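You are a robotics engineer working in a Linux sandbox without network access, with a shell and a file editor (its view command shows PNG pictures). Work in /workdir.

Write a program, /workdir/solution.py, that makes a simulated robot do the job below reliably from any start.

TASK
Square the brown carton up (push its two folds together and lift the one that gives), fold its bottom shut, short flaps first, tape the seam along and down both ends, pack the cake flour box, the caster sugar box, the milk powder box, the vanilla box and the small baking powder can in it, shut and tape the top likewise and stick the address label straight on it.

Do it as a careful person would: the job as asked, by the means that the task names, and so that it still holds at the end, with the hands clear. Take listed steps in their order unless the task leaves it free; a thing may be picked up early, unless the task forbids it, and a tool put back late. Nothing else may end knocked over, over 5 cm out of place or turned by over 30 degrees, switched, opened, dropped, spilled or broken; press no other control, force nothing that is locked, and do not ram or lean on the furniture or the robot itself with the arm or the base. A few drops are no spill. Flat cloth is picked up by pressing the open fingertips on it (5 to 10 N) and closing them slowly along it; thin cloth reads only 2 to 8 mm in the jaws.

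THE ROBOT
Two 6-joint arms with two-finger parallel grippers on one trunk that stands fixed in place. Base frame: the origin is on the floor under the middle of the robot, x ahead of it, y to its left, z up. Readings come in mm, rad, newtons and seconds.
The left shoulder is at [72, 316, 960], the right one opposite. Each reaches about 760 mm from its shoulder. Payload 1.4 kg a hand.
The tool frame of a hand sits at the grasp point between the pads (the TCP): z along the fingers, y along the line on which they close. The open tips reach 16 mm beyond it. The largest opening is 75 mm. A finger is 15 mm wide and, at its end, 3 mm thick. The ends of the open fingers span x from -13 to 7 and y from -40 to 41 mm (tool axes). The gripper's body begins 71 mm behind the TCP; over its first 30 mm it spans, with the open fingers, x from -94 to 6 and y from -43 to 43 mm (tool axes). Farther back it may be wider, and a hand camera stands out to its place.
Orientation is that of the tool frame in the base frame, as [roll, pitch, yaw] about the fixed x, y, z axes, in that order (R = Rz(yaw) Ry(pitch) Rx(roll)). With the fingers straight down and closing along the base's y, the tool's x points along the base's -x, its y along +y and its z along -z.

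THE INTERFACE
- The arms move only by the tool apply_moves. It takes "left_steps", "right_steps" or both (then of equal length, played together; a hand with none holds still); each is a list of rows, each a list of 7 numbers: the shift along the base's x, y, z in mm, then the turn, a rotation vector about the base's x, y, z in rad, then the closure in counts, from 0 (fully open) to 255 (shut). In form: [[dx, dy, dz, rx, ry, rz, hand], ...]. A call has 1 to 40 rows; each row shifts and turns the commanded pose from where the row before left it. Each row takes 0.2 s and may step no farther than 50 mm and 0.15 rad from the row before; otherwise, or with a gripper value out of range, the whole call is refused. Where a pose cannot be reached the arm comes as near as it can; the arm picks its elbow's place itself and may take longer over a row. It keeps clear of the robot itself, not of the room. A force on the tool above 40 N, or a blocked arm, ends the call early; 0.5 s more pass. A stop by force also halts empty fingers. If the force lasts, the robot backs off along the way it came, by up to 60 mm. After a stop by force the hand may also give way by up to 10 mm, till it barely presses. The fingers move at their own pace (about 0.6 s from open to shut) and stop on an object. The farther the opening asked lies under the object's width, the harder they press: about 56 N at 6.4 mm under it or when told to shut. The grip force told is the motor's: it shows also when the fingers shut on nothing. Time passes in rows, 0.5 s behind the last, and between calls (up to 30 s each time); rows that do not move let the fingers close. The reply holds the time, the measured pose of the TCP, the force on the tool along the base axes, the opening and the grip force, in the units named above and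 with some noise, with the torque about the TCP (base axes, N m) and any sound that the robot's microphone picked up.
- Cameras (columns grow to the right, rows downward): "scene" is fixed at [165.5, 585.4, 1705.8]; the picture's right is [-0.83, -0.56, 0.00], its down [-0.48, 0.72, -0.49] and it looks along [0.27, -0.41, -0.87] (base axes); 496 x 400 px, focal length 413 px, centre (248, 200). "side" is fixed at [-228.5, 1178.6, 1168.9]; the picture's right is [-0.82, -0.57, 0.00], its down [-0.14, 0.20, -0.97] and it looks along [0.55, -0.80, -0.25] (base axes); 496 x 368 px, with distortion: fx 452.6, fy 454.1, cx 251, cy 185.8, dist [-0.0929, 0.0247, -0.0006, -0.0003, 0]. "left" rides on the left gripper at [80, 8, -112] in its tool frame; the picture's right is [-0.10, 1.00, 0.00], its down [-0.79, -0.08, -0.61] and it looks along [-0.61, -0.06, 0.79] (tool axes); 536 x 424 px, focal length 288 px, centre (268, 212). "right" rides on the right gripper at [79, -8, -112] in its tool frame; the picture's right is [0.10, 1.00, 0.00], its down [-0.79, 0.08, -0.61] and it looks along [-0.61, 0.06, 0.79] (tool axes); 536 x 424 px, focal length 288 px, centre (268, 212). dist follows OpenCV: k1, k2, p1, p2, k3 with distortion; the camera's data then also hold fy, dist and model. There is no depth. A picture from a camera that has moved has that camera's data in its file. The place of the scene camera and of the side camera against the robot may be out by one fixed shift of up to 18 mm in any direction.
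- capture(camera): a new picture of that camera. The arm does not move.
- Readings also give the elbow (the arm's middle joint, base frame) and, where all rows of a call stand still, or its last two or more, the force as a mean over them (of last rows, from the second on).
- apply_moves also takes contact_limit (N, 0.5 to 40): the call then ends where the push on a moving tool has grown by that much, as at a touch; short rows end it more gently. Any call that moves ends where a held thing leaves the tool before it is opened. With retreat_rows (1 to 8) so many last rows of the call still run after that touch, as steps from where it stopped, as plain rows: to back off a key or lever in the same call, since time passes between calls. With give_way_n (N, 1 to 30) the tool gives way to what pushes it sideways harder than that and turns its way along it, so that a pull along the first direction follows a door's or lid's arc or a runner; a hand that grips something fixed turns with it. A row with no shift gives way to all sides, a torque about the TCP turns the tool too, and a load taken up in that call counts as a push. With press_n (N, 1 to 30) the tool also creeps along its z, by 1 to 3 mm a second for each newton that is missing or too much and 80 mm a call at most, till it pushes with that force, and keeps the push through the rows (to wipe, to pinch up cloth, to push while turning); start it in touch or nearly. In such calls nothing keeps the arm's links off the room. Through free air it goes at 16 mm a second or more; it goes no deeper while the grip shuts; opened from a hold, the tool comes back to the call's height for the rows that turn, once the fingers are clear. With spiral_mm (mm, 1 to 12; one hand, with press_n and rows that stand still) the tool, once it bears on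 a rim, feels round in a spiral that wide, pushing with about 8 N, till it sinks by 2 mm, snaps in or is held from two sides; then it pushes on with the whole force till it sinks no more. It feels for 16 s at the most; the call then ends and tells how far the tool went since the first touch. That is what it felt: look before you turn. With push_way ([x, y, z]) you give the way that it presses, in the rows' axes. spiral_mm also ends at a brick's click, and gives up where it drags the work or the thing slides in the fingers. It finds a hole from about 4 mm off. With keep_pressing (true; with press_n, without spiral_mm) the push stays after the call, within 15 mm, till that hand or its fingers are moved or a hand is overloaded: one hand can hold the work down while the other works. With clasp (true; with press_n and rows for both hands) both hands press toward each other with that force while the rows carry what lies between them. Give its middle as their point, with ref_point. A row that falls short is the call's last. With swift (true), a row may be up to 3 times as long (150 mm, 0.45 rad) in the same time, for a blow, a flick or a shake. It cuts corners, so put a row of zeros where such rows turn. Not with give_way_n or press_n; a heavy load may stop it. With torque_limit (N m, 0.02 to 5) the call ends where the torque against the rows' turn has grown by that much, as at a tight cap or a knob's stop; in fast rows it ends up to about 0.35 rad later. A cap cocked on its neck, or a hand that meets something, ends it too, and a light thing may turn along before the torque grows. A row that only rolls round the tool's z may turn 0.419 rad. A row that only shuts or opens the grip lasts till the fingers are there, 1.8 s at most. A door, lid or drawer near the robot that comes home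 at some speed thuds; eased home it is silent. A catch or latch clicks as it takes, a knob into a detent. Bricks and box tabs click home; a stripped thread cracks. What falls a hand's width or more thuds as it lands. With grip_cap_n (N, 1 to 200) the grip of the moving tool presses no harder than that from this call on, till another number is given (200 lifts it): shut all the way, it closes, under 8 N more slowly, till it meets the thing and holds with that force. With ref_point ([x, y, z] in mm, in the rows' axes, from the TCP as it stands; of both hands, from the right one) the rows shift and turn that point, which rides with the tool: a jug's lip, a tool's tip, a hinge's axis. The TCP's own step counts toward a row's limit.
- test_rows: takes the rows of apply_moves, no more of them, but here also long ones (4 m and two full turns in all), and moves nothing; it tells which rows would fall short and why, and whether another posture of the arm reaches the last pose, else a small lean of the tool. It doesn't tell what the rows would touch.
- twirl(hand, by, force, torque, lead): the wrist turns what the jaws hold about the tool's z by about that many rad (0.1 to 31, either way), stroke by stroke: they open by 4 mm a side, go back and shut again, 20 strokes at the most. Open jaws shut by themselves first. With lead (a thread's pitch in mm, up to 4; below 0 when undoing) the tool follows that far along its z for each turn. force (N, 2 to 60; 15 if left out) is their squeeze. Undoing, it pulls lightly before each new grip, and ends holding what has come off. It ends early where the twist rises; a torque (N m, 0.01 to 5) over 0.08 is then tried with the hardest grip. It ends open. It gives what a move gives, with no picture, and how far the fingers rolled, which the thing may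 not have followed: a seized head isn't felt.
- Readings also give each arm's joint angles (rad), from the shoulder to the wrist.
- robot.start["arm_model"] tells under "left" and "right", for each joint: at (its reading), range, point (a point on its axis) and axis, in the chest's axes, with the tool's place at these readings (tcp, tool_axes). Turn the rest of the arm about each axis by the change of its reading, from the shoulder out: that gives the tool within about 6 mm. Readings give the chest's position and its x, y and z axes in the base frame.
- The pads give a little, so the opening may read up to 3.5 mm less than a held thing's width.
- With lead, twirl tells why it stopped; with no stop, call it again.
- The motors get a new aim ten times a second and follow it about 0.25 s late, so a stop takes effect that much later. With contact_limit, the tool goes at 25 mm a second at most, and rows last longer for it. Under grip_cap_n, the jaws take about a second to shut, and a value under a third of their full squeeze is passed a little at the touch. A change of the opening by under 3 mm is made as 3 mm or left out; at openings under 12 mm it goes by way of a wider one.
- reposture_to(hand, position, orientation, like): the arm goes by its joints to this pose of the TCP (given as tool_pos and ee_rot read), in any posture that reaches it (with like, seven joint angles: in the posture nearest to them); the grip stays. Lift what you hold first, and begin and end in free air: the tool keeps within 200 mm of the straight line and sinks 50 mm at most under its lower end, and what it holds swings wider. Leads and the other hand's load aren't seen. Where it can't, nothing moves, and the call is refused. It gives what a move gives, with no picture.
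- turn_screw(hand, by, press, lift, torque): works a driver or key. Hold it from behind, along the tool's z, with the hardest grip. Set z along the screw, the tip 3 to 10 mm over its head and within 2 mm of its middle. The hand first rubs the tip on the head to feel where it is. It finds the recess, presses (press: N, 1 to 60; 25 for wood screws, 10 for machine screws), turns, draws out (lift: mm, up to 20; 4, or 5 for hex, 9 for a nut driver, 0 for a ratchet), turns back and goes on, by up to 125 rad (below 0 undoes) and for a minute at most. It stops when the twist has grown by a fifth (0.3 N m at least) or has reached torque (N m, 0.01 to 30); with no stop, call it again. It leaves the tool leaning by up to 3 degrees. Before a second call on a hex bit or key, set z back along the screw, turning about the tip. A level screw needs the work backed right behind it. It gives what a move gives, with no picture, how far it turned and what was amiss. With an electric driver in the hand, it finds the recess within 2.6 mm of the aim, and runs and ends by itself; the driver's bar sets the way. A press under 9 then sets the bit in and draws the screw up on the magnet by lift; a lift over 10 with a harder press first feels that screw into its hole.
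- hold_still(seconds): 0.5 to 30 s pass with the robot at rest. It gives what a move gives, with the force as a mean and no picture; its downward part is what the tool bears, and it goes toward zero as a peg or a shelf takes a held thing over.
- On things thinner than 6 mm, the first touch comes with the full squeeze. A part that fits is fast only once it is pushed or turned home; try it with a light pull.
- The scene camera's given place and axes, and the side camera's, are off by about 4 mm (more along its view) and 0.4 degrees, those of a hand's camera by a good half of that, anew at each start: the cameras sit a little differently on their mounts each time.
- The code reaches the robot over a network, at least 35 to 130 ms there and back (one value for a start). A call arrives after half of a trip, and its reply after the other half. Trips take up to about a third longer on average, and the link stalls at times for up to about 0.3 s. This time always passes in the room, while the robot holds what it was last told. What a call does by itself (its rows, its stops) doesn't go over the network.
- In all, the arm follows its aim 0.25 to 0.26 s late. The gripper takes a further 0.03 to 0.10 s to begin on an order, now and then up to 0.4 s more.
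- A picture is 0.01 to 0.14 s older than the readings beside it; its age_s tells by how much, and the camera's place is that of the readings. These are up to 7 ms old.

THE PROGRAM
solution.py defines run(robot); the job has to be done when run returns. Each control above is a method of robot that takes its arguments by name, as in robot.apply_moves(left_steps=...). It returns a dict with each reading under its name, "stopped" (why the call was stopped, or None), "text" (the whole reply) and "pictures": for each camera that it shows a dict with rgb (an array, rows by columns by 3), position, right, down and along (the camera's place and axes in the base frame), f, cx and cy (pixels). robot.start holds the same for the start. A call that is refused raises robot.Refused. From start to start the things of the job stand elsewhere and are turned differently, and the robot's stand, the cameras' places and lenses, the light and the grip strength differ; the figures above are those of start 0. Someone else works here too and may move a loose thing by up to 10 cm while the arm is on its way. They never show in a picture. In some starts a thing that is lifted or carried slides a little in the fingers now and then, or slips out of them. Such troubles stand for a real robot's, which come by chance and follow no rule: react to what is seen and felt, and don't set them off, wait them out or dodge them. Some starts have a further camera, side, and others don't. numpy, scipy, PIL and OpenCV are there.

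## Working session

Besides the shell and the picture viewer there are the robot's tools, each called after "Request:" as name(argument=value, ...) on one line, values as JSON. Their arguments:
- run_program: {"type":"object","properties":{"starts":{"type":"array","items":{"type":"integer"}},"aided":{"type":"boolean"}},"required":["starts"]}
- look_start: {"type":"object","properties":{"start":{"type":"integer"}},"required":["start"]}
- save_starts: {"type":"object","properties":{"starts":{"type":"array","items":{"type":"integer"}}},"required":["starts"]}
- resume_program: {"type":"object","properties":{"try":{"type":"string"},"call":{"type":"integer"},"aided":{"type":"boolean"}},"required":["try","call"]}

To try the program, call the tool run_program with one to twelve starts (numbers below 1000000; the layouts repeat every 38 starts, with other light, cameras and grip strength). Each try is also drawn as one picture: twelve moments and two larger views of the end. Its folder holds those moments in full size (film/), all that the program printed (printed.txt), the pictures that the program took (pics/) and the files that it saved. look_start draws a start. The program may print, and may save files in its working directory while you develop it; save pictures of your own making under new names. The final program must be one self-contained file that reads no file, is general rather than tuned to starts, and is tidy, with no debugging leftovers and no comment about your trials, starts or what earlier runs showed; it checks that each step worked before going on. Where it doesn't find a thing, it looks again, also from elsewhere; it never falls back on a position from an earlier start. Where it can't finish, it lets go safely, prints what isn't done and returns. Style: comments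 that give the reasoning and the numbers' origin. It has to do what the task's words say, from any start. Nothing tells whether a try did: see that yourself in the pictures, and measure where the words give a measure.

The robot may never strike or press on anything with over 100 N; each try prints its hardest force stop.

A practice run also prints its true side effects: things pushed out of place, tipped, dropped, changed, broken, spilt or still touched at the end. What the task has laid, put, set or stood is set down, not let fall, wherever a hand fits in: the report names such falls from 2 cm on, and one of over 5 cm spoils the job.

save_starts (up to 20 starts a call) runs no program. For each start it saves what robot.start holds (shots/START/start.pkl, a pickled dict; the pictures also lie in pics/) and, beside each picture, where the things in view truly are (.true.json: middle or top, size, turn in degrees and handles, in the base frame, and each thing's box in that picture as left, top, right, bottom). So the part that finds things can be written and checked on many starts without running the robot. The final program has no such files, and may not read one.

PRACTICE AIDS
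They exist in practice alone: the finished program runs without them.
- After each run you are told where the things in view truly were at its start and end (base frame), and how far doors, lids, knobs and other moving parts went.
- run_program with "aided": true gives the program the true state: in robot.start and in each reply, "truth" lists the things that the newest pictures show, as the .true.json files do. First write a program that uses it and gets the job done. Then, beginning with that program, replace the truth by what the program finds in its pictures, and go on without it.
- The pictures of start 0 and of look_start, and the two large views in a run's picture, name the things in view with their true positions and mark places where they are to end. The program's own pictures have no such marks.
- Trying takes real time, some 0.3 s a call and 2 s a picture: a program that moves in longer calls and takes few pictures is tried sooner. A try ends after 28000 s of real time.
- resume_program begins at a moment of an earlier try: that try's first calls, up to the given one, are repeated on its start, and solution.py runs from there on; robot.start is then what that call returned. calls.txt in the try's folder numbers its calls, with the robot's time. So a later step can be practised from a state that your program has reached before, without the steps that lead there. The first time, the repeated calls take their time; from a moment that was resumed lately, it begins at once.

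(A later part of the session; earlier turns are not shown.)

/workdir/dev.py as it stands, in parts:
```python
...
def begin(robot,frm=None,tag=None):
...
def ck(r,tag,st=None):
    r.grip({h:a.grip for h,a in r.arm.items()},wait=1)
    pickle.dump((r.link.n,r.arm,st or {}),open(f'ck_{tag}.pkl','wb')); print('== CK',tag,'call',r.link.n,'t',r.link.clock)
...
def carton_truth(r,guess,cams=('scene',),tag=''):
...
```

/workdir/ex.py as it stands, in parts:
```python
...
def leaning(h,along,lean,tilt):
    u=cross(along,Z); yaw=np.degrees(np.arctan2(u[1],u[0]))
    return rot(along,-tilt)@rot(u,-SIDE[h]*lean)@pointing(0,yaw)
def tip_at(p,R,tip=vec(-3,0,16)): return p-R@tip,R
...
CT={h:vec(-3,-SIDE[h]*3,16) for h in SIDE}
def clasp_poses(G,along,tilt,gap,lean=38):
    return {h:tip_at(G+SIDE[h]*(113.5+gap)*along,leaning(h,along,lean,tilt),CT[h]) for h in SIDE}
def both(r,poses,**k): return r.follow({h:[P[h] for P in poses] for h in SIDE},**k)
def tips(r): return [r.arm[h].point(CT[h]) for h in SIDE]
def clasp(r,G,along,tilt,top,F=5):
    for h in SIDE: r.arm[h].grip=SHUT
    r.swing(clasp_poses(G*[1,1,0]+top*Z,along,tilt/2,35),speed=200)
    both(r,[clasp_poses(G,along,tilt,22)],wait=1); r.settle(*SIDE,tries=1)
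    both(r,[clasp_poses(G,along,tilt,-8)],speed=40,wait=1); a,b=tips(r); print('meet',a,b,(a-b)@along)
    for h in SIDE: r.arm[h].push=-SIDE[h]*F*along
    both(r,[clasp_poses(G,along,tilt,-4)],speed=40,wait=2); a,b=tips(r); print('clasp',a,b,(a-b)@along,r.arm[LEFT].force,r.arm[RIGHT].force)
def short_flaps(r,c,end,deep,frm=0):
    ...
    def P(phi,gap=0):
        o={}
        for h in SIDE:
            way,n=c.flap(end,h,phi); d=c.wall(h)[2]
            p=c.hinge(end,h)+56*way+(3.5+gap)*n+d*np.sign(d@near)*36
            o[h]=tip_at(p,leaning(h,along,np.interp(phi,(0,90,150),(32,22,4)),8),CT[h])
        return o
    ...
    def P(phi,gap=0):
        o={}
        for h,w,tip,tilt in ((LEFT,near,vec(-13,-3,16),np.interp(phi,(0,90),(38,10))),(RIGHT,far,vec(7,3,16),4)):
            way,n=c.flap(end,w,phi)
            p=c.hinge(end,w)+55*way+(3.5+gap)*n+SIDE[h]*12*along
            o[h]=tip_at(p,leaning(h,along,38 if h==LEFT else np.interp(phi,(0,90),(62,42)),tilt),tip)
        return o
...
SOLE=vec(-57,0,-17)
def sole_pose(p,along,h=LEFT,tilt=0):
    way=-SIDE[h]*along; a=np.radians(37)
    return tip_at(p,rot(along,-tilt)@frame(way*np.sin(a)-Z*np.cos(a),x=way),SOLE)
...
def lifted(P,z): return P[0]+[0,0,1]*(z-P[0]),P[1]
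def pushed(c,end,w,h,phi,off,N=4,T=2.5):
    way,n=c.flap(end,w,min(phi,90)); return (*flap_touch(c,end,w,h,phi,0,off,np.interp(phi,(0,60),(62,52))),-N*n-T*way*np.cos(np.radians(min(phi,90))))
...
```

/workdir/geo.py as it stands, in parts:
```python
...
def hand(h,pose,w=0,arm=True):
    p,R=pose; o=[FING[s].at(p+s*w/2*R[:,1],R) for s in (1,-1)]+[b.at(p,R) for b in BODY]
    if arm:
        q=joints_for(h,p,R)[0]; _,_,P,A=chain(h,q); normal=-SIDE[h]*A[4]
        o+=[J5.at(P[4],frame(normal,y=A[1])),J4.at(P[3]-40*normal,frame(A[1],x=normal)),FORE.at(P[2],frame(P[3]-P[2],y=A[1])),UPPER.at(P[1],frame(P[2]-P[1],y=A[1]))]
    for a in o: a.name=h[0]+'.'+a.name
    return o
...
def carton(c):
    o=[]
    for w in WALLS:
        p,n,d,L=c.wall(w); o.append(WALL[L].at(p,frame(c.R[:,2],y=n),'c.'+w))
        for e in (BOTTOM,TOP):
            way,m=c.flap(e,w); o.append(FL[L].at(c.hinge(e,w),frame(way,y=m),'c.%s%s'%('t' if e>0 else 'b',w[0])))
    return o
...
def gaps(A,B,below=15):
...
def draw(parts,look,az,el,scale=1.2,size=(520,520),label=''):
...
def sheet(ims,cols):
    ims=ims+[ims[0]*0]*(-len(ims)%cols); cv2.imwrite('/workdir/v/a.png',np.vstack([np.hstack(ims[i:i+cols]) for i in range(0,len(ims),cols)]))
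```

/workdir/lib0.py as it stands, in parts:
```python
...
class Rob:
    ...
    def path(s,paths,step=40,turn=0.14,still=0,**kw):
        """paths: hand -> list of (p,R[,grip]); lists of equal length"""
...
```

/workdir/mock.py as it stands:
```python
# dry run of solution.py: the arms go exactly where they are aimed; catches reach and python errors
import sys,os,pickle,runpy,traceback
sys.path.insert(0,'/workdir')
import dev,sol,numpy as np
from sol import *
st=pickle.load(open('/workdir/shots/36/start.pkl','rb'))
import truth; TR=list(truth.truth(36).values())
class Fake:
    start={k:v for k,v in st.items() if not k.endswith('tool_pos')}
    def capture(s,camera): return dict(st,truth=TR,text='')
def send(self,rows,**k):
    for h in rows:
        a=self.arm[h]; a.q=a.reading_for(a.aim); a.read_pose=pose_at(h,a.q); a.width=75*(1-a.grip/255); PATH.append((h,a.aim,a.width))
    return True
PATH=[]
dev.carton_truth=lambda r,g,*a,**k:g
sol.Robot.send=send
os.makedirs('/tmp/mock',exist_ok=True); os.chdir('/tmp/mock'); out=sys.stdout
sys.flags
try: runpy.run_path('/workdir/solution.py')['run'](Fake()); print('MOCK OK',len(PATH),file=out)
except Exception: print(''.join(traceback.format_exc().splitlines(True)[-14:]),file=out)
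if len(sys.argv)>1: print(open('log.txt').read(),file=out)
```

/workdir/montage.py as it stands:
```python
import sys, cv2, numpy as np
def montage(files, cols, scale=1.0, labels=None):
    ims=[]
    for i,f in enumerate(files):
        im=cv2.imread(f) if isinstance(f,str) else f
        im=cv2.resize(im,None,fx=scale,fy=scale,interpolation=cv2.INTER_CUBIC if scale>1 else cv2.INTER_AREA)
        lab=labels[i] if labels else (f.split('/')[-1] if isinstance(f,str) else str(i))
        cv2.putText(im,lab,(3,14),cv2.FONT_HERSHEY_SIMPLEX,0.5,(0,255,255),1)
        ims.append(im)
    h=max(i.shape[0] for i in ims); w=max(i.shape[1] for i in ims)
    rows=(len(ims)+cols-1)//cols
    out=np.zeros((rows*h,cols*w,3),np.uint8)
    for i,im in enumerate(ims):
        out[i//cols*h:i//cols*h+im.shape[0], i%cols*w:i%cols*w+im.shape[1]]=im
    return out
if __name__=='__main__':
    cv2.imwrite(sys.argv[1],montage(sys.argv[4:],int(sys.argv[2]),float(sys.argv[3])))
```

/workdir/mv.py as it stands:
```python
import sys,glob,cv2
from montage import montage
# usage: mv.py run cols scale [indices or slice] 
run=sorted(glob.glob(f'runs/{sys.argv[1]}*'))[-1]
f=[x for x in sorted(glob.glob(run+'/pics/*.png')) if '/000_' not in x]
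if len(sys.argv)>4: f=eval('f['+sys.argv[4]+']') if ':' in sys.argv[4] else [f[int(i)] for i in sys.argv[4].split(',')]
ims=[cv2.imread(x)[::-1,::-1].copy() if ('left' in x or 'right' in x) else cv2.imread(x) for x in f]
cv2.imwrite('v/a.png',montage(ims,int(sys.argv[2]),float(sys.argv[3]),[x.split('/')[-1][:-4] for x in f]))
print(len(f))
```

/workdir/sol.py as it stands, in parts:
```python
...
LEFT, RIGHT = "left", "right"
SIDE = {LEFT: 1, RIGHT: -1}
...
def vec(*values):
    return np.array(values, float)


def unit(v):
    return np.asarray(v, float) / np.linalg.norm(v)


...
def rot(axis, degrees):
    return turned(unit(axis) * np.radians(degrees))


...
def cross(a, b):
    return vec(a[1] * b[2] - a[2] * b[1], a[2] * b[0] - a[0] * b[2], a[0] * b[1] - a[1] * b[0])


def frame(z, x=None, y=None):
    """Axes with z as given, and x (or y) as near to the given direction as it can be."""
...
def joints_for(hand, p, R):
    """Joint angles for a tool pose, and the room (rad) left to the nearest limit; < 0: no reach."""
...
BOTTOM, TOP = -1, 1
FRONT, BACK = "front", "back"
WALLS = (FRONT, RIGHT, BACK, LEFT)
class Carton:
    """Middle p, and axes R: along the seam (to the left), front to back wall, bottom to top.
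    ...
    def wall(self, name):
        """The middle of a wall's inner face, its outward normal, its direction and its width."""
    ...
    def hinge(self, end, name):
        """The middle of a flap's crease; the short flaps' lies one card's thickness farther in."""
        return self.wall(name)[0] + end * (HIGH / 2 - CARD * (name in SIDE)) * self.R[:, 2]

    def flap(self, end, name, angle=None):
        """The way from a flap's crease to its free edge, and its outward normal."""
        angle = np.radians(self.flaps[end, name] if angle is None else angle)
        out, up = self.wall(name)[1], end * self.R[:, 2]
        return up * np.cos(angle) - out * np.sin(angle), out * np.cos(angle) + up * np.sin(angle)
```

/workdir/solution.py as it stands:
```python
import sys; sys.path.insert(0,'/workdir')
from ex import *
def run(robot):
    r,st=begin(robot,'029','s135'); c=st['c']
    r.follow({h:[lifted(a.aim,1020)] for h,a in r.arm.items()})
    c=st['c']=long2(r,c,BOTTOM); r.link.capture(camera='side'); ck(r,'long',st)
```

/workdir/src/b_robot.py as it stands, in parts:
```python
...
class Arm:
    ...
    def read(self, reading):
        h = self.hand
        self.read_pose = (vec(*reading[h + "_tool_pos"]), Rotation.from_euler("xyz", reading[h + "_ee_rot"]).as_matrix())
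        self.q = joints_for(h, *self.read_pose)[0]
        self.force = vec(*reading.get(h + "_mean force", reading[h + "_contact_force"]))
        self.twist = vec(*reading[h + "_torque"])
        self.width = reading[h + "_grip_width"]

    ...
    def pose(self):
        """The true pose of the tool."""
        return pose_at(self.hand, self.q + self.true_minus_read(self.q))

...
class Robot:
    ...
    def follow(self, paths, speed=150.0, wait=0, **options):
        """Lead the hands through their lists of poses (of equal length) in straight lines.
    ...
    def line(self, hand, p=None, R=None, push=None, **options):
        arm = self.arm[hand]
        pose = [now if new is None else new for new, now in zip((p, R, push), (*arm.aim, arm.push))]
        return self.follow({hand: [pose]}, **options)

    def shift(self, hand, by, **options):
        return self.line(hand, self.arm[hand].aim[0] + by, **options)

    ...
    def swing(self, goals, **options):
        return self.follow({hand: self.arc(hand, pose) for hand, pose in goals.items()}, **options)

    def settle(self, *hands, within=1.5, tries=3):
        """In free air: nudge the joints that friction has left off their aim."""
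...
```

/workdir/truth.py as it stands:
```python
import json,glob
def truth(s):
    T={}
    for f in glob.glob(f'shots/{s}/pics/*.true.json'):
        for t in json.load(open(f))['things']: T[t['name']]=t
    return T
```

```bash
cd /workdir; cat runs/034_start36/log.txt; python3 mv.py 034 5 0.7
```

```text
sole #115 p [366.6  48.9 866.3] along az 96 el -0 top pitch -90 skew 87.4 br=101 bb=-1 bf=-2 bl=98 res 0.7/6
    [-14.5  -1.8 -15.2] [0.5 0.2 5.5] [-0.8  0.5 -2.2] err [ 0.8 -4.  -2.4] [ 0.7 -0.1  0.2]
far25 #117 p [351.5  44.9 866.4] along az 91 el -0 top pitch -90 skew 87.4 br=104 bb=5 bf=-1 bl=100 tf=3 res 0.5/7
    [-16.    0.6 -17.4] [-1.5 -0.4  5.2] [7.8 1.  0.6] err [-0.2 -1.9 -5.3] [  6.3  -6.2 -17.8]
2
```

View /workdir/v/a.png

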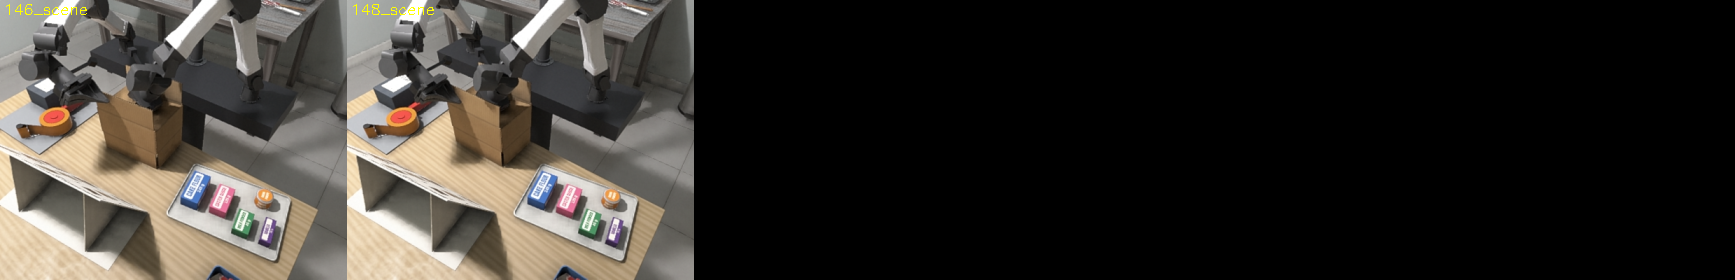

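```bash
cd /workdir
cat runs/028_start36/solution.py; cat runs/028_start36/log.txt; cat runs/024_start36/solution.py; cat t3.py; python3 - <<'E'
import truth
for s in (36,):
    T=truth.truth(s)
    for k,t in T.items():
        if not k.startswith('brown carton '): print(k,t.get('centre'),t.get('size'),t.get('yaw'))
E
```

```text
import sys; sys.path.insert(0,'/workdir')
from ex import *
def run(robot):
    r,st=begin(robot,'027','over'); c=st['c']
    along=unit(c.R[:,0]*[1,1,0]); G=c.p-30*c.R[:,2]
    r.shift(RIGHT,60*Z)
    clasp(r,G,along,55,940); c=carton_truth(r,c,tag='clasped')
    H=vec(365,G[1]-20,925)
    both(r,[clasp_poses(G+30*Z,along,55,-4)],speed=60,wait=2); c=carton_truth(r,c,tag='lift30')
    both(r,[clasp_poses(H,along,55,-4)],speed=60,wait=2); c=carton_truth(r,c,tag='lifted'); print(tips(r))
    last=55
    for t in (15,-25):
        both(r,[clasp_poses(H,along,k,-4) for k in np.linspace(last,t,5)[1:]],speed=120,wait=2); last=t; c=carton_truth(r,c,tag='tilt%d'%t); print(tips(r))
    H[2]=893
    both(r,[clasp_poses(H,along,-25,-4)],speed=40,wait=2); c=carton_truth(r,c,tag='down')
    for h in SIDE: r.arm[h].push=(0*Z,CT[h])
    both(r,[clasp_poses(H,along,-25,-4)]*2+[clasp_poses(H,along,-20,25)],speed=40,wait=2); st['c']=carton_truth(r,c,tag='free')
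    ck(r,'stood',st)
meet [375.1 188.9 819.8] [383.3 -35.4 818.1] 224.46130937166865
clasp [374.9 189.7 819.4] [382.9 -36.3 818.1] 226.10935832379465 [0.4 4.5 0.3] [ 1.2 -3.9 -0.6]
clasped #80 p [404.7  71.9 815.7] along az 93 el 0 top pitch 0 skew 74.5  res 0.4/6
lift30 #82 p [400.7  70.2 837.4] along az 92 el 1 top pitch -9 skew 82.0  res 0.7/6
lifted #84 p [360.1  49.3 890.7] along az 92 el -2 top pitch -96 skew 84.9  res 0.8/5
[array([363.5, 168.7, 925.5]), array([371.7, -57.3, 919.5])]
tilt15 #86 p [372.8  51.9 892.5] along az 93 el -1 top pitch -69 skew 84.9  res 0.5/5
[array([365.2, 170.7, 921.4]), array([372.5, -55.9, 920.4])]
tilt-25 #88 p [360.3  51.  892.7] along az 94 el 0 top pitch -94 skew 84.9  res 0.6/5
[array([364.4, 170.1, 918.9]), array([371.3, -56.5, 920.2])]
down #90 p [361.1  51.  866.4] along az 94 el 0 top pitch -90 skew 85.1  res 0.6/5
free #92 p [361.1  51.1 866.4] along az 94 el -0 top pitch -90 skew 85.0  res 0.6/5
== CK stood call 93 t 108.9
import sys; sys.path.insert(0,'/workdir')
from ex import *
def run(robot):
    r,st=begin(robot,'021','gun')
    hold=(vec(63,-17,-3),np.diag([1.,-1,-1])); A=r.arm[RIGHT]; A.load=(4.3,hold[0]+hold[1]@vec(10,0,0))
    rl=hold[0]+hold[1]@vec(141,-50,0)
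    def tell(t,cams=('scene',)):
        T=peek(r,cams); print(t,'#',r.link.n,'roller',A.point(rl),'rot',np.degrees(rotvec(A.pose()[1]@A.aim[1].T)),'F',A.force,'carton',T.get('brown carton inside',{}).get('top'))
        for k in T:
            if 'tape' in k and k not in('red tape gun','tape board'): print('    ',T[k])
    az=135
    def go(p,psi,**k): return r.follow({RIGHT:[gun_tool(hold,p,az,psi)]},**k)
    r.swing({LEFT:(vec(450,290,880),pointing(60,-100,0))})
    p=vec(440,40,750+12.5); t=rot(Z,az)@X; d=0
    go(p+40*Z,10,speed=80,wait=1)
    for psi in (10,-25,-42):
        go(p+25*Z+d*t,psi,speed=80,wait=1); r.settle(RIGHT,tries=2)
        go(p-3*Z+d*t,psi,speed=30,wait=1)
        A.push=(-5*Z,rl); go(p-3*Z+d*t,psi,wait=4); tell('press%d'%psi)
        d+=35; go(p-3*Z+d*t,psi,speed=40,wait=1); tell('roll',('scene','left'))
        A.push=(0*Z,rl); go(p+d*t,psi,wait=2)
        go(p+d*t+25*Z,psi,speed=40,wait=2); tell('up',('left',))
    ck(r,'laid',st)
from dev import *
import itertools
def gunposes(c,az,top,beta,flip,psis=(-10,10,55,40),ga=-69):
    t=rot(Z,az)@X  # travel
    out=[]
    for s,z,psi in ((-126,-50,psis[0]),(-122,8,psis[0]),(-100,12,psis[1]),(0,12,psis[1]),(100,12,psis[1]),(122,8,psis[2]),(126,-50,psis[2]),(126,-50,psis[3])):
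        roller=vec(*c,top+z)+s*t
        a=-Z*np.cos(np.radians(psi))-t*np.sin(np.radians(psi)); b=-t*np.cos(np.radians(psi))+Z*np.sin(np.radians(psi)); cc=cross(a,b)
        p=roller+a*(ga-141)+b*33
        z_=-cc*np.cos(np.radians(beta))+a*np.sin(np.radians(beta))
        out.append((p,frame(z_,y=-b if flip else b)))
    return out
def body(h,pose):
    q,room=joints_for(h,*pose); p,R,pts,_=chain(h,q)
    S=[(pts[3],45),(pts[4],45),(p+R@vec(-44,0,-110),45),(p+R@vec(85,0,-112),25),(p,20)]
    d=min(np.linalg.norm(np.maximum(0,np.abs(s-vec(40,0,820))-vec(135,440,35)))-r for s,r in S)
    return room,d
if __name__=='__main__':
  for flip in (0,1):
    for beta in (0,25,45):
        res=[]
        for az in range(-180,180,15):
            for x in (330,370,410,450):
                for y in (-60,0,60):
                    m=[body(RIGHT,P) for top in (916,845) for P in gunposes((x,y),az,top,beta,flip)]
                    res.append((round(min(min(r,d/150) for r,d in m),2),az,x,y))
        res.sort(reverse=True); best={}
        for r in res: best.setdefault(r[1],r)
        print(flip,beta,[tuple(map(float,b)) for b in list(best.values())[:7]])
brown carton [423.0, 95.0, 742.0] [220.0, 101.0, 4.0] -88.0
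cake flour box [457.0, 333.0, 764.0] [110.0, 55.0, 40.0] -170.0
caster sugar box [442.0, 417.0, 761.0] [90.0, 50.0, 35.0] -170.0
milk powder box [472.0, 500.0, 759.0] [70.0, 45.0, 30.0] -170.0
vanilla box [455.0, 566.0, 758.0] [75.0, 30.0, 28.0] -170.0
small baking powder can [365.0, 514.0, 764.0] [50.0, 50.0, 40.0] -170.0
address label [393.0, -417.0, 823.0] [76.0, 114.0, 0.0] -88.0
```

```bash
cd /workdir; python3 - <<'E'
s=open('ex.py').read()
i=s.index('def pushed')
s=s[:i]+'''def cam_pose(c,end,w,h,phi,off,lean,up=0,slope=35):
    along=unit(c.R[:,0]*[1,1,0]); out=cross(along,Z); far=c.wall(w)[1]@out>0; s=SIDE[h]
    A,B=(vec(7,-s*3,16),vec(7,-s*25,-64)) if far else (vec(-13,-s*3,16),vec(-103,-s*25,-52))
    if lean<0: A,B=A*[1,-1,1],B*[1,-1,1]
    e=leaning(h,along,lean,0)@(B-A); now=np.degrees(np.arctan2(e[2],e@out))
    R=leaning(h,along,lean,((180-slope) if far else slope)-now); e=R@(B-A); e=e/np.hypot(e[2],e@out)
    way,n=c.flap(end,w,phi); edge=c.hinge(end,w)+75*way+3.5*n+s*off*along
    flat=e-(e@along)*along
    tip=edge-20*(e@along)*along-20*(flat if flat@n<0 else way)
    return tip_at(tip+up*Z,R,A)
class Long:
    def __init__(s,c,end):
        s.c,s.end=c,end; s.along=unit(c.R[:,0]*[1,1,0]); s.out=cross(s.along,Z); s.top=c.p+50.5*Z
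        s.near,s.far=(FRONT,BACK) if c.R[:,1]@s.out>0 else (BACK,FRONT)
    def S(s,dz,d=0): return sole_pose(s.top+24*s.out+dz*Z-d*s.along,s.along,RIGHT,0)
    def N(s,phi,up=0,off=75): return cam_pose(s.c,s.end,s.near,LEFT,phi,off,45,up)
    def F(s,phi,up=0,off=50): return cam_pose(s.c,s.end,s.far,RIGHT,phi,off,40,up)
def long3(r,c,end):
    g=Long(c,end); S,N,F=g.S,g.N,g.F
    def tell(t):
        d=carton_truth(r,c,tag=t); print('   F',r.arm[LEFT].force,r.arm[RIGHT].force,'err',*[a.pose()[0]-a.aim[0] for a in r.arm.values()]); return d
    r.swing({RIGHT:S(100),LEFT:N(0,35)})
    r.follow({RIGHT:[S(50)],LEFT:[N(0,15)]},wait=1); r.settle(*SIDE,tries=2)
    r.line(RIGHT,*S(-6),speed=60,wait=1); r.arm[RIGHT].touch=SOLE
    r.line(RIGHT,*S(-12),-4.5*Z,speed=60,wait=2); tell('sole')
    r.follow({LEFT:[N(0,-3),(*N(12,-4),-3*Z),N(28,-4)]},speed=50,wait=2); assert tell('near28').flaps[end,g.near]>8
    r.follow({LEFT:[N(f,-3) for f in (40,52)]},speed=60,wait=2); tell('near52')
    r.follow({RIGHT:[(*S(10,10),0*Z),S(60,40),S(100,80)],LEFT:[N(f,-3) for f in (54,64,75)]},speed=80,wait=1); tell('out')
    r.follow({LEFT:[N(85,-3),(*N(90,-4),-10*Z)]},speed=60,wait=2); c=g.c=tell('near90'); assert c.flaps[end,g.near]>70
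    r.arm[RIGHT].touch=vec(-3,0,16)
    r.swing({RIGHT:F(0,40)}); r.line(RIGHT,*F(0,15),wait=1); r.settle(RIGHT,tries=1)
    r.follow({RIGHT:[F(0,-3),(*F(12,-4),-3*Z),F(28,-4),F(50,-3)]},speed=60,wait=2); tell('far50')
    r.follow({RIGHT:[F(f,-3) for f in (65,80,92)]},speed=60,wait=2); c=tell('far90'); r.link.capture(camera='side')
    r.follow({h:[P(80),(*P(60),0*Z),P(45),P(40,35)] for h,P in ((LEFT,N),(RIGHT,F))},speed=80,wait=2)
    return tell('rest')
'''
open('ex.py','w').write(s)
E
cat > /tmp/t.py <<'E'
import sys; sys.path.insert(0,'/workdir')
from ex import *
import geo
ims=[]
for end,z in ((BOTTOM,866.3),(TOP,794)):
    al=rot(Z,115)@X; c=Carton(vec(420,0,z),frame(end*Z,x=al)); c.flaps[end,LEFT]=c.flaps[end,RIGHT]=95
    if end==TOP:
        for w in WALLS: c.flaps[BOTTOM,w]=90
    g=Long(c,end)
    def chk(tag,PL,PR,fl,dr=False):
        d=copy.deepcopy(c); d.flaps[end,g.near],d.flaps[end,g.far]=fl; C=geo.carton(d); L=geo.hand(LEFT,PL); Rr=geo.hand(RIGHT,PR)
        print(tag,'room %.2f %.2f'%(joints_for(LEFT,*PL)[1],joints_for(RIGHT,*PR)[1]),geo.gaps(L+Rr,C+[geo.BEAM,geo.TABLE],8),geo.gaps(L,Rr,25))
        if dr: ims.extend(geo.draw(L+Rr+C,g.top+40*Z,az,el,.9,(420,420)) for az,el in ((115,0),(25,10),(180,90)))
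    chk('high',g.N(0,35),g.S(100),(0,0))
    for phi in (0,20,40,50): chk(phi,g.N(phi),g.S(-12),(phi,0),phi==40 and end==BOTTOM)
    chk('out',g.N(60),g.S(60,40),(60,0)); chk('out',g.N(70),g.S(100,80),(70,0))
    for phi in (0,30,60,90): chk('far%d'%phi,g.N(90),g.F(phi),(90,phi),phi==30 and end==BOTTOM)
geo.sheet(ims,3)
E
python3 /tmp/t.py
```

```text
high room 0.89 -0.25 {} {}
0 room 0.82 0.31 {'r.finger|c.br': -7, 'l.finger|c.bf': -4, 'r.finger|c.bl': -3, 'r.rail|c.br': 4, 'r.rail|c.bb': 8} {}
20 room 0.87 0.31 {'r.finger|c.br': -7, 'l.finger|c.bf': -4, 'r.finger|c.bl': -3, 'r.rail|c.br': 4, 'r.rail|c.bb': 8} {'l.rail|r.camera': 22}
40 room 0.89 0.31 {'r.finger|c.br': -7, 'l.finger|c.bf': -4, 'r.finger|c.bl': -3, 'r.rail|c.br': 4, 'r.rail|c.bf': 6, 'r.rail|c.bb': 8} {}
50 room 0.89 0.31 {'r.finger|c.br': -7, 'l.finger|c.bf': -4, 'r.finger|c.bl': -3, 'r.rail|c.bf': -1, 'r.rail|c.br': 4, 'r.rail|c.bb': 8} {}
out room 0.88 -0.04 {'l.finger|c.bf': -5} {}
out room 0.87 -0.36 {'l.finger|c.bf': -2} {}
far0 room 0.84 0.77 {'l.finger|c.bf': -2, 'r.finger|c.bb': 0, 'l.finger|c.bl': 2, 'l.finger|c.bb': 5} {}
far30 room 0.84 0.76 {'l.finger|c.bb': -8, 'l.finger|c.bf': -2, 'r.finger|c.bb': 0, 'l.finger|c.bl': 2, 'l.rail|c.bb': 6} {}
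far60 room 0.84 0.76 {'l.finger|c.bb': -7, 'l.finger|c.bf': -2, 'r.finger|c.bb': 0, 'l.finger|c.bl': 2} {}
far90 room 0.84 0.75 {'l.finger|c.bf': -2, 'r.finger|c.bb': -2, 'l.finger|c.bl': 2, 'l.finger|c.bb': 3, 'r.finger|c.br': 7} {}
high room 0.71 0.18 {} {}
0 room 0.61 0.38 {'r.finger|c.tr': -7, 'l.finger|c.tb': -4, 'r.finger|c.tl': -3, 'r.rail|c.tr': 4, 'r.rail|c.tf': 8} {}
20 room 0.67 0.38 {'r.finger|c.tr': -7, 'l.finger|c.tb': -4, 'r.finger|c.tl': -3, 'r.rail|c.tr': 4, 'r.rail|c.tf': 8} {'l.rail|r.camera': 22}
40 room 0.70 0.38 {'r.finger|c.tr': -7, 'l.finger|c.tb': -4, 'r.finger|c.tl': -3, 'r.rail|c.tr': 4, 'r.rail|c.tb': 6, 'r.rail|c.tf': 8} {}
50 room 0.71 0.38 {'r.finger|c.tr': -7, 'l.finger|c.tb': -4, 'r.finger|c.tl': -3, 'r.rail|c.tb': -1, 'r.rail|c.tr': 4, 'r.rail|c.tf': 8} {}
out room 0.72 0.29 {'l.finger|c.tb': -5} {}
out room 0.72 0.03 {'l.finger|c.tb': -2} {}
far0 room 0.71 0.77 {'l.finger|c.tb': -2, 'r.finger|c.tf': 0, 'l.finger|c.tl': 2, 'l.finger|c.tf': 5} {}
far30 room 0.71 0.76 {'l.finger|c.tf': -8, 'l.finger|c.tb': -2, 'r.finger|c.tf': 0, 'l.finger|c.tl': 2, 'l.rail|c.tf': 6} {}
far60 room 0.71 0.76 {'l.finger|c.tf': -7, 'l.finger|c.tb': -2, 'r.finger|c.tf': 0, 'l.finger|c.tl': 2} {}
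far90 room 0.71 0.75 {'l.finger|c.tb': -2, 'r.finger|c.tf': -2, 'l.finger|c.tl': 2, 'l.finger|c.tf': 3, 'r.finger|c.tr': 7} {}
```

View /workdir/v/a.png

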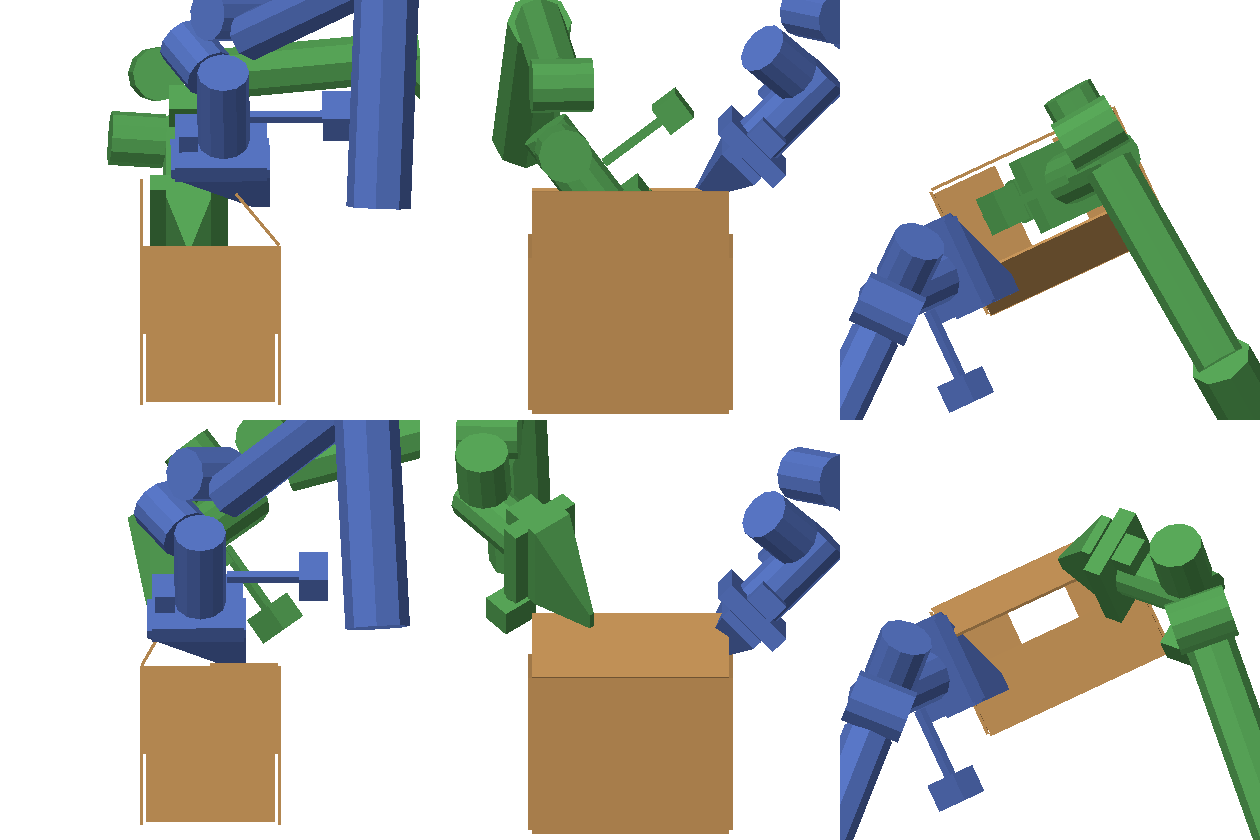

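```bash
cd /workdir; python3 - <<'E'
s=open('ex.py').read()
s=s.replace("A,B=(vec(7,-s*3,16),vec(7,-s*25,-64)) if far else (vec(-13,-s*3,16),vec(-103,-s*25,-52))","A,B=(vec(7,s*3,16),vec(7,s*25,-64)) if far else (vec(-13,s*3,16),vec(-103,s*25,-52))")
s=s.replace("def S(s,dz,d=0): return sole_pose(s.top+24*s.out+dz*Z-d*s.along,s.along,RIGHT,0)","def S(s,dz,d=0): return sole_pose(s.top+24*s.out+dz*Z-d*s.along,s.along,RIGHT,np.interp(dz,(10,100),(0,18)))")
s=s.replace("return cam_pose(s.c,s.end,s.near,LEFT,phi,off,45,up)","return cam_pose(s.c,s.end,s.near,LEFT,phi,off,45,up,np.interp(phi,(60,90),(35,70)))")
s=s.replace("    r.follow({h:[P(80),(*P(60),0*Z),P(45),P(40,35)] for h,P in ((LEFT,N),(RIGHT,F))},speed=80,wait=2)\n","    r.follow({RIGHT:[F(80),(*F(60),0*Z),F(45),F(40,35)]},speed=80); r.follow({LEFT:[N(80),(*N(60),0*Z),N(45),N(40,35)]},speed=80,wait=2)\n")
open('ex.py','w').write(s)
E
python3 /tmp/t.py | head -11
cat > solution.py <<'E'
import sys; sys.path.insert(0,'/workdir')
from ex import *
def run(robot):
    r,st=begin(robot,'027','over'); c=st['c']
    along=unit(c.R[:,0]*[1,1,0]); G=c.p-30*c.R[:,2]
    r.shift(RIGHT,60*Z)
    clasp(r,G,along,55,940)
    H=vec(400,30,925); al=rot(Z,115)@X
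    both(r,[clasp_poses(G+30*Z,along,55,-4),clasp_poses(H,along,45,-4)],speed=60,wait=2); H=vec(420,10,925)
    both(r,[clasp_poses(H,unit(along+al),35,-4),clasp_poses(H,al,25,-4)],speed=60,wait=4); c=carton_truth(r,Carton(H,frame(-Z,x=al)),tag='lifted'); print(tips(r))
    H[2]=893
    both(r,[clasp_poses(H,al,25,-4)],speed=25,wait=2); c=carton_truth(r,c,tag='down')
    both(r,[{h:(*P,0*Z) for h,P in clasp_poses(H,al,25,-4).items()}]*2+[clasp_poses(H,al,25,25)],speed=40,wait=2); c=carton_truth(r,c,tag='free')
    r.follow({h:[lifted(a.aim,1020)] for h,a in r.arm.items()})
    c=st['c']=short_flaps(r,c,BOTTOM,135)
    r.follow({h:[lifted(a.aim,1020)] for h,a in r.arm.items()}); ck(r,'short',st)
    c=st['c']=long3(r,c,BOTTOM); ck(r,'long',st)
E
cat > /tmp/p.py <<'E'
s=open('/workdir/mock.py').read()
s=s.replace("dev.carton_truth=lambda r,g,*a,**k:g","dev.carton_truth=lambda r,g,*a,**k:(print(k.get('tag')),g)[1]")
open('/workdir/mock.py','w').write(s)
E
python3 /tmp/p.py; python3 -O mock.py
```

```text
high room 0.92 0.38 {} {}
0 room 0.79 0.31 {'r.finger|c.br': -7, 'r.finger|c.bl': -3, 'l.finger|c.bf': 1, 'r.rail|c.br': 4, 'r.rail|c.bb': 8} {}
20 room 0.82 0.31 {'r.finger|c.br': -7, 'r.finger|c.bl': -3, 'l.finger|c.bf': 1, 'r.rail|c.br': 4, 'r.rail|c.bb': 8} {'l.finger|r.camera': 14, 'l.rail|r.camera': 21}
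40 room 0.82 0.31 {'r.finger|c.br': -7, 'r.finger|c.bl': -3, 'l.finger|c.bf': 1, 'r.rail|c.br': 4, 'r.rail|c.bf': 6, 'r.rail|c.bb': 8} {'l.rail|r.camera': 12, 'l.finger|r.camera': 22}
50 room 0.82 0.31 {'r.finger|c.br': -7, 'r.finger|c.bl': -3, 'r.rail|c.bf': -1, 'l.finger|c.bf': 0, 'r.rail|c.br': 4, 'r.rail|c.bb': 8} {'l.rail|r.camera': 12}
out room 0.81 0.33 {'l.finger|c.bf': 0} {}
out room 0.70 0.32 {'l.finger|c.bf': -1} {}
far0 room 0.46 0.81 {'l.finger|c.bf': -4, 'l.finger|c.bl': -3, 'r.finger|c.bb': 0, 'l.finger|c.left': 3} {}
far30 room 0.46 0.81 {'l.finger|c.bf': -4, 'l.finger|c.bl': -3, 'r.finger|c.bb': 0, 'l.finger|c.left': 3} {}
far60 room 0.46 0.80 {'l.finger|c.bf': -4, 'l.finger|c.bl': -3, 'r.finger|c.bb': 0, 'l.finger|c.left': 3} {}
far90 room 0.46 0.80 {'l.finger|c.bf': -4, 'l.finger|c.bl': -3, 'r.finger|c.bb': 0, 'l.finger|c.left': 3, 'r.camera|c.front': 4, 'r.camera|c.right': 4, 'r.camera|c.bf': 5} {}
    try: runpy.run_path('/workdir/solution.py')['run'](Fake()); print('MOCK OK',len(PATH),file=out)
         ~~~~~~~~~~~~~~~~~~~~~~~~~~~~~~~~~~~~~~~~~~~~~^^^^^^^^
  File "/workdir/solution.py", line 15, in run
    c=st['c']=short_flaps(r,c,BOTTOM,135)
              ~~~~~~~~~~~^^^^^^^^^^^^^^^^
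  File "/workdir/ex.py", line 104, in short_flaps
    r.swing(P(frm,22),speed=150); r.settle(*SIDE,tries=1)
    ~~~~~~~^^^^^^^^^^^^^^^^^^^^^
  File "/workdir/sol.py", line 318, in swing
    return self.follow({hand: self.arc(hand, pose) for hand, pose in goals.items()}, **options)
           ~~~~~~~~~~~^^^^^^^^^^^^^^^^^^^^^^^^^^^^^^^^^^^^^^^^^^^^^^^^^^^^^^^^^^^^^^^^^^^^^^^^^
  File "/workdir/sol.py", line 278, in follow
    raise Trouble(f"the {hand} arm cannot reach {np.round(pose[0])}")
sol.Trouble: the right arm cannot reach [ 451. -138. 1009.]
```

```bash
cd /workdir; python3 - <<'E'
s=open('ex.py').read()
s=s.replace("def N(s,phi,up=0,off=75): return cam_pose(s.c,s.end,s.near,LEFT,phi,off,45,up,np.interp(phi,(60,90),(35,70)))","def N(s,phi,up=0,off=82): return cam_pose(s.c,s.end,s.near,LEFT,phi,off,np.interp(phi,(60,90),(48,20)),up,np.interp(phi,(60,90),(35,70)))")
s=s.replace("return cam_pose(s.c,s.end,s.far,RIGHT,phi,off,40,up)","return cam_pose(s.c,s.end,s.far,RIGHT,phi,off,40,up,np.interp(phi,(50,90),(35,50)))")
s=s.replace("d*np.sign(d@near)*36","d*np.sign(d@near)*20").replace("(32,22,4)),8),CT[h])","(36,24,4)),22),CT[h])")
open('ex.py','w').write(s)
E
python3 /tmp/t.py | head -11;  python3 -O mock.py
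cat > /tmp/t2.py <<'E'
import sys; sys.path.insert(0,'/workdir')
from ex import *
import geo
end=BOTTOM; al=along=rot(Z,115)@X; c=Carton(vec(420,10,866.3),frame(end*Z,x=al)); near=-cross(along,Z)
for phi in (0,45,90,135):
    o={}
    for h in SIDE:
        way,n=c.flap(end,h,phi); d=c.wall(h)[2]; c.flaps[end,h]=phi
        p=c.hinge(end,h)+56*way+(3.5)*n+d*np.sign(d@near)*20
        o[h]=tip_at(p,leaning(h,along,np.interp(phi,(0,90,150),(36,24,4)),22),CT[h])
    L,R=(geo.hand(h,o[h]) for h in SIDE)
    print(phi,[round(joints_for(h,*o[h])[1],2) for h in SIDE],geo.gaps(L+R,geo.carton(c),10),geo.gaps(L,R,25))
E
python3 /tmp/t2.py
```

```text
high room 0.84 0.38 {} {}
0 room 0.71 0.31 {'r.finger|c.br': -7, 'r.finger|c.bl': -3, 'l.finger|c.bf': 0, 'r.rail|c.br': 4, 'r.rail|c.bb': 8} {}
20 room 0.74 0.31 {'r.finger|c.br': -7, 'r.finger|c.bl': -3, 'l.finger|c.bf': 0, 'r.rail|c.br': 4, 'r.rail|c.bb': 8} {'l.finger|r.camera': 22}
40 room 0.74 0.31 {'r.finger|c.br': -7, 'r.finger|c.bl': -3, 'l.finger|c.bf': 0, 'r.rail|c.br': 4, 'r.rail|c.bf': 6, 'r.rail|c.bb': 8} {'l.rail|r.camera': 20}
50 room 0.74 0.31 {'r.finger|c.br': -7, 'r.finger|c.bl': -3, 'r.rail|c.bf': -1, 'l.finger|c.bf': 0, 'r.rail|c.br': 4, 'r.rail|c.bb': 8} {'l.rail|r.camera': 19}
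out room 0.73 0.33 {'l.finger|c.bf': 0} {}
out room 0.80 0.32 {'l.finger|c.bf': -1} {}
far0 room 0.92 0.81 {'l.finger|c.bf': -2, 'l.finger|c.bl': -2, 'r.finger|c.bb': 0} {}
far30 room 0.92 0.81 {'l.finger|c.bf': -2, 'l.finger|c.bl': -2, 'r.finger|c.bb': 0} {}
far60 room 0.92 0.81 {'l.finger|c.bf': -2, 'l.finger|c.bl': -2, 'r.finger|c.bb': 0} {}
far90 room 0.92 0.81 {'l.finger|c.bf': -2, 'l.finger|c.bl': -2, 'r.finger|c.bb': 0} {}
MOCK OK 48
0 [np.float64(0.84), np.float64(0.38)] {'l.finger|c.bl': 0, 'r.finger|c.br': 0} {}
45 [np.float64(0.99), np.float64(0.57)] {'l.finger|c.bl': -2, 'r.finger|c.br': -2} {}
90 [np.float64(1.04), np.float64(0.76)] {'l.finger|c.bl': -2, 'r.finger|c.br': -2} {}
135 [np.float64(0.87), np.float64(0.88)] {'l.finger|c.bl': -3, 'r.finger|c.br': -3, 'l.bracket|c.bf': 3, 'r.bracket|c.bf': 3, 'l.rail|c.bf': 7, 'r.rail|c.bf': 7, 'l.finger|c.left': 9, 'r.finger|c.right': 9} {}
```

```bash
cd /workdir; sed -i 's/(36,24,4)),22),CT\[h\])/(36,24,4)),np.interp(phi,(45,120),(22,10))),CT[h])/' ex.py; python3 -O mock.py
```

```text
MOCK OK 48
```

Request:
resume_program(try="027_start36", call=73, aided=true)

```text
start 36: the program crashed; ended at 108 s after 14 calls; force stops 0; side effects: none; picture: runs/035_start36/film.png
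truly, at the start (base frame, mm): brown carton middle [423.0, 95.0, 742.0], turned -88.0 degrees; cake flour box middle [457.0, 333.0, 764.0], turned -170.0 degrees; brown carton inside top [379.0, 94.0, 818.0], turned -88.0 degrees; caster sugar box middle [442.0, 417.0, 761.0], turned -170.0 degrees; milk powder box middle [472.0, 500.0, 759.0], turned -170.0 degrees; vanilla box middle [455.0, 566.0, 758.0], turned -170.0 degrees; small baking powder can middle [365.0, 514.0, 764.0], turned -170.0 degrees; address label middle [393.0, -417.0, 823.0], turned -88.0 degrees; brown carton back bottom flap middle [338.0, -57.0, 751.0], turned to 0.0 degrees (shut 90.0, open 0.0); brown carton front bottom flap middle [334.0, 92.0, 742.0], turned to 0.0 degrees (shut 90.0, open 0.0); brown carton left bottom flap middle [337.0, 128.0, 748.0], turned to 0.0 degrees (shut 90.0, open 0.0); brown carton back wall middle [427.0, -55.0, 751.0], turned to 178.0 degrees (shut 90.0, open 0.0); brown carton left wall middle [422.0, 130.0, 748.0], turned to 2.0 degrees (shut 90.0, open 0.0); brown carton back top flap middle [516.0, -53.0, 751.0], turned to 0.0 degrees (shut 90.0, open 0.0); brown carton front top flap middle [512.0, 97.0, 742.0], turned to 0.0 degrees (shut 90.0, open 0.0); brown carton left top flap middle [507.0, 132.0, 748.0], turned to 0.0 degrees (shut 90.0, open 0.0)
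truly, at the end (base frame, mm): brown carton middle [403.0, -19.0, 866.0], turned -33.0 degrees; cake flour box middle [457.0, 333.0, 764.0], turned -170.0 degrees; brown carton inside top [444.0, 45.0, 911.0], turned -33.0 degrees; caster sugar box middle [442.0, 417.0, 761.0], turned -170.0 degrees; milk powder box middle [472.0, 500.0, 759.0], turned -170.0 degrees; vanilla box middle [455.0, 566.0, 758.0], turned -170.0 degrees; small baking powder can middle [365.0, 514.0, 764.0], turned -170.0 degrees; address label middle [393.0, -417.0, 823.0], turned -88.0 degrees; brown carton left bottom flap middle [378.0, 76.0, 951.0], turned to 0.0 degrees (shut 90.0, open 0.0); brown carton right bottom flap middle [564.0, -46.0, 951.0], turned to 0.1 degrees (shut 90.0, open 0.0); brown carton front bottom flap middle [403.0, -19.0, 955.0], turned to 0.0 degrees (shut 90.0, open 0.0); brown carton left wall middle [378.0, 76.0, 866.0], turned to 58.7 degrees (shut 90.0, open 0.0); brown carton back bottom flap middle [540.0, 49.0, 955.0], turned to 0.0 degrees (shut 90.0, open 0.0); brown carton right wall middle [564.0, -46.0, 866.0], turned to 58.7 degrees (shut 90.0, open 0.0); brown carton back wall middle [540.0, 49.0, 866.0], turned to 121.3 degrees (shut 90.0, open 0.0); brown carton left top flap middle [378.0, 76.0, 782.0], turned to 0.0 degrees (shut 90.0, open 0.0)
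truly, parts that move: brown carton back bottom flap turns from 90 (shut) to 0 (open) degrees: 0 at the start, 0 to 0 on the way, 0 at the end; brown carton front bottom flap turns from 90 (shut) to 0 (open) degrees: 0 at the start, 0 to 0 on the way, 0 at the end; brown carton left bottom flap turns from 90 (shut) to 0 (open) degrees: 0 at the start, 0 to 0 on the way, 0 at the end; brown carton back wall turns from 90 (shut) to 0 (open) degrees: 178 at the start, 93.7 to 178 on the way, 121.3 at the end; brown carton left wall turns from 90 (shut) to 0 (open) degrees: 2 at the start, 2 to 86.3 on the way, 58.7 at the end; brown carton back top flap turns from 90 (shut) to 0 (open) degrees: 0 at the start, 0 to 0 on the way, 0 at the end; brown carton front top flap turns from 90 (shut) to 0 (open) degrees: 0 at the start, 0 to 0 on the way, 0 at the end; brown carton left top flap turns from 90 (shut) to 0 (open) degrees: 0 at the start, 0 to 0 on the way, 0 at the end
Traceback (most recent call last):
  File "solution.py", line 15, in run
    c=st['c']=short_flaps(r,c,BOTTOM,135)
              ~~~~~~~~~~~^^^^^^^^^^^^^^^^
  File "/workdir/ex.py", line 104, in short_flaps
    r.swing(P(frm,22),speed=150); r.settle(*SIDE,tries=1)
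    ~~~~~~~^^^^^^^^^^^^^^^^^^^^^
  File "/workdir/sol.py", line 318, in swing
    return self.follow({hand: self.arc(hand, pose) for hand, pose in goals.items()}, **options)
           ~~~~~~~~~~~^^^^^^^^^^^^^^^^^^^^^^^^^^^^^^^^^^^^^^^^^^^^^^^^^^^^^^^^^^^^^^^^^^^^^^^^^
  File "/workdir/sol.py", line 278, in follow
    raise Trouble(f"the {hand} arm cannot reach {np.round(pose[0])}")
sol.Trouble: the right arm cannot reach [ 469. -126.  979.]
```

```bash
cd /workdir; cat runs/035_start36/log.txt; python3 mv.py 035 5 0.7
```

```text
meet [375.1 189.  819.5] [383.8 -35.6 818.6] 224.6977545937456
clasp [374.3 189.5 819.2] [383.5 -37.  818.7] 226.59844328168367 [ 0.5  4.4 -0.3] [ 1.4 -3.6 -0.2]
lifted #82 p [458.1   8.6 869.3] along az 147 el 0 top pitch -93 skew 58.7  res 0.6/5
[array([375.5,  87.6, 938.6]), array([461. , -70.5, 936.3])]
down #84 p [459.4  10.9 870.3] along az 147 el 0 top pitch -93 skew 58.7  res 0.5/5
free #86 p [455.1   4.1 866.4] along az 147 el -0 top pitch -90 skew 58.7  res 0.6/5
3
```

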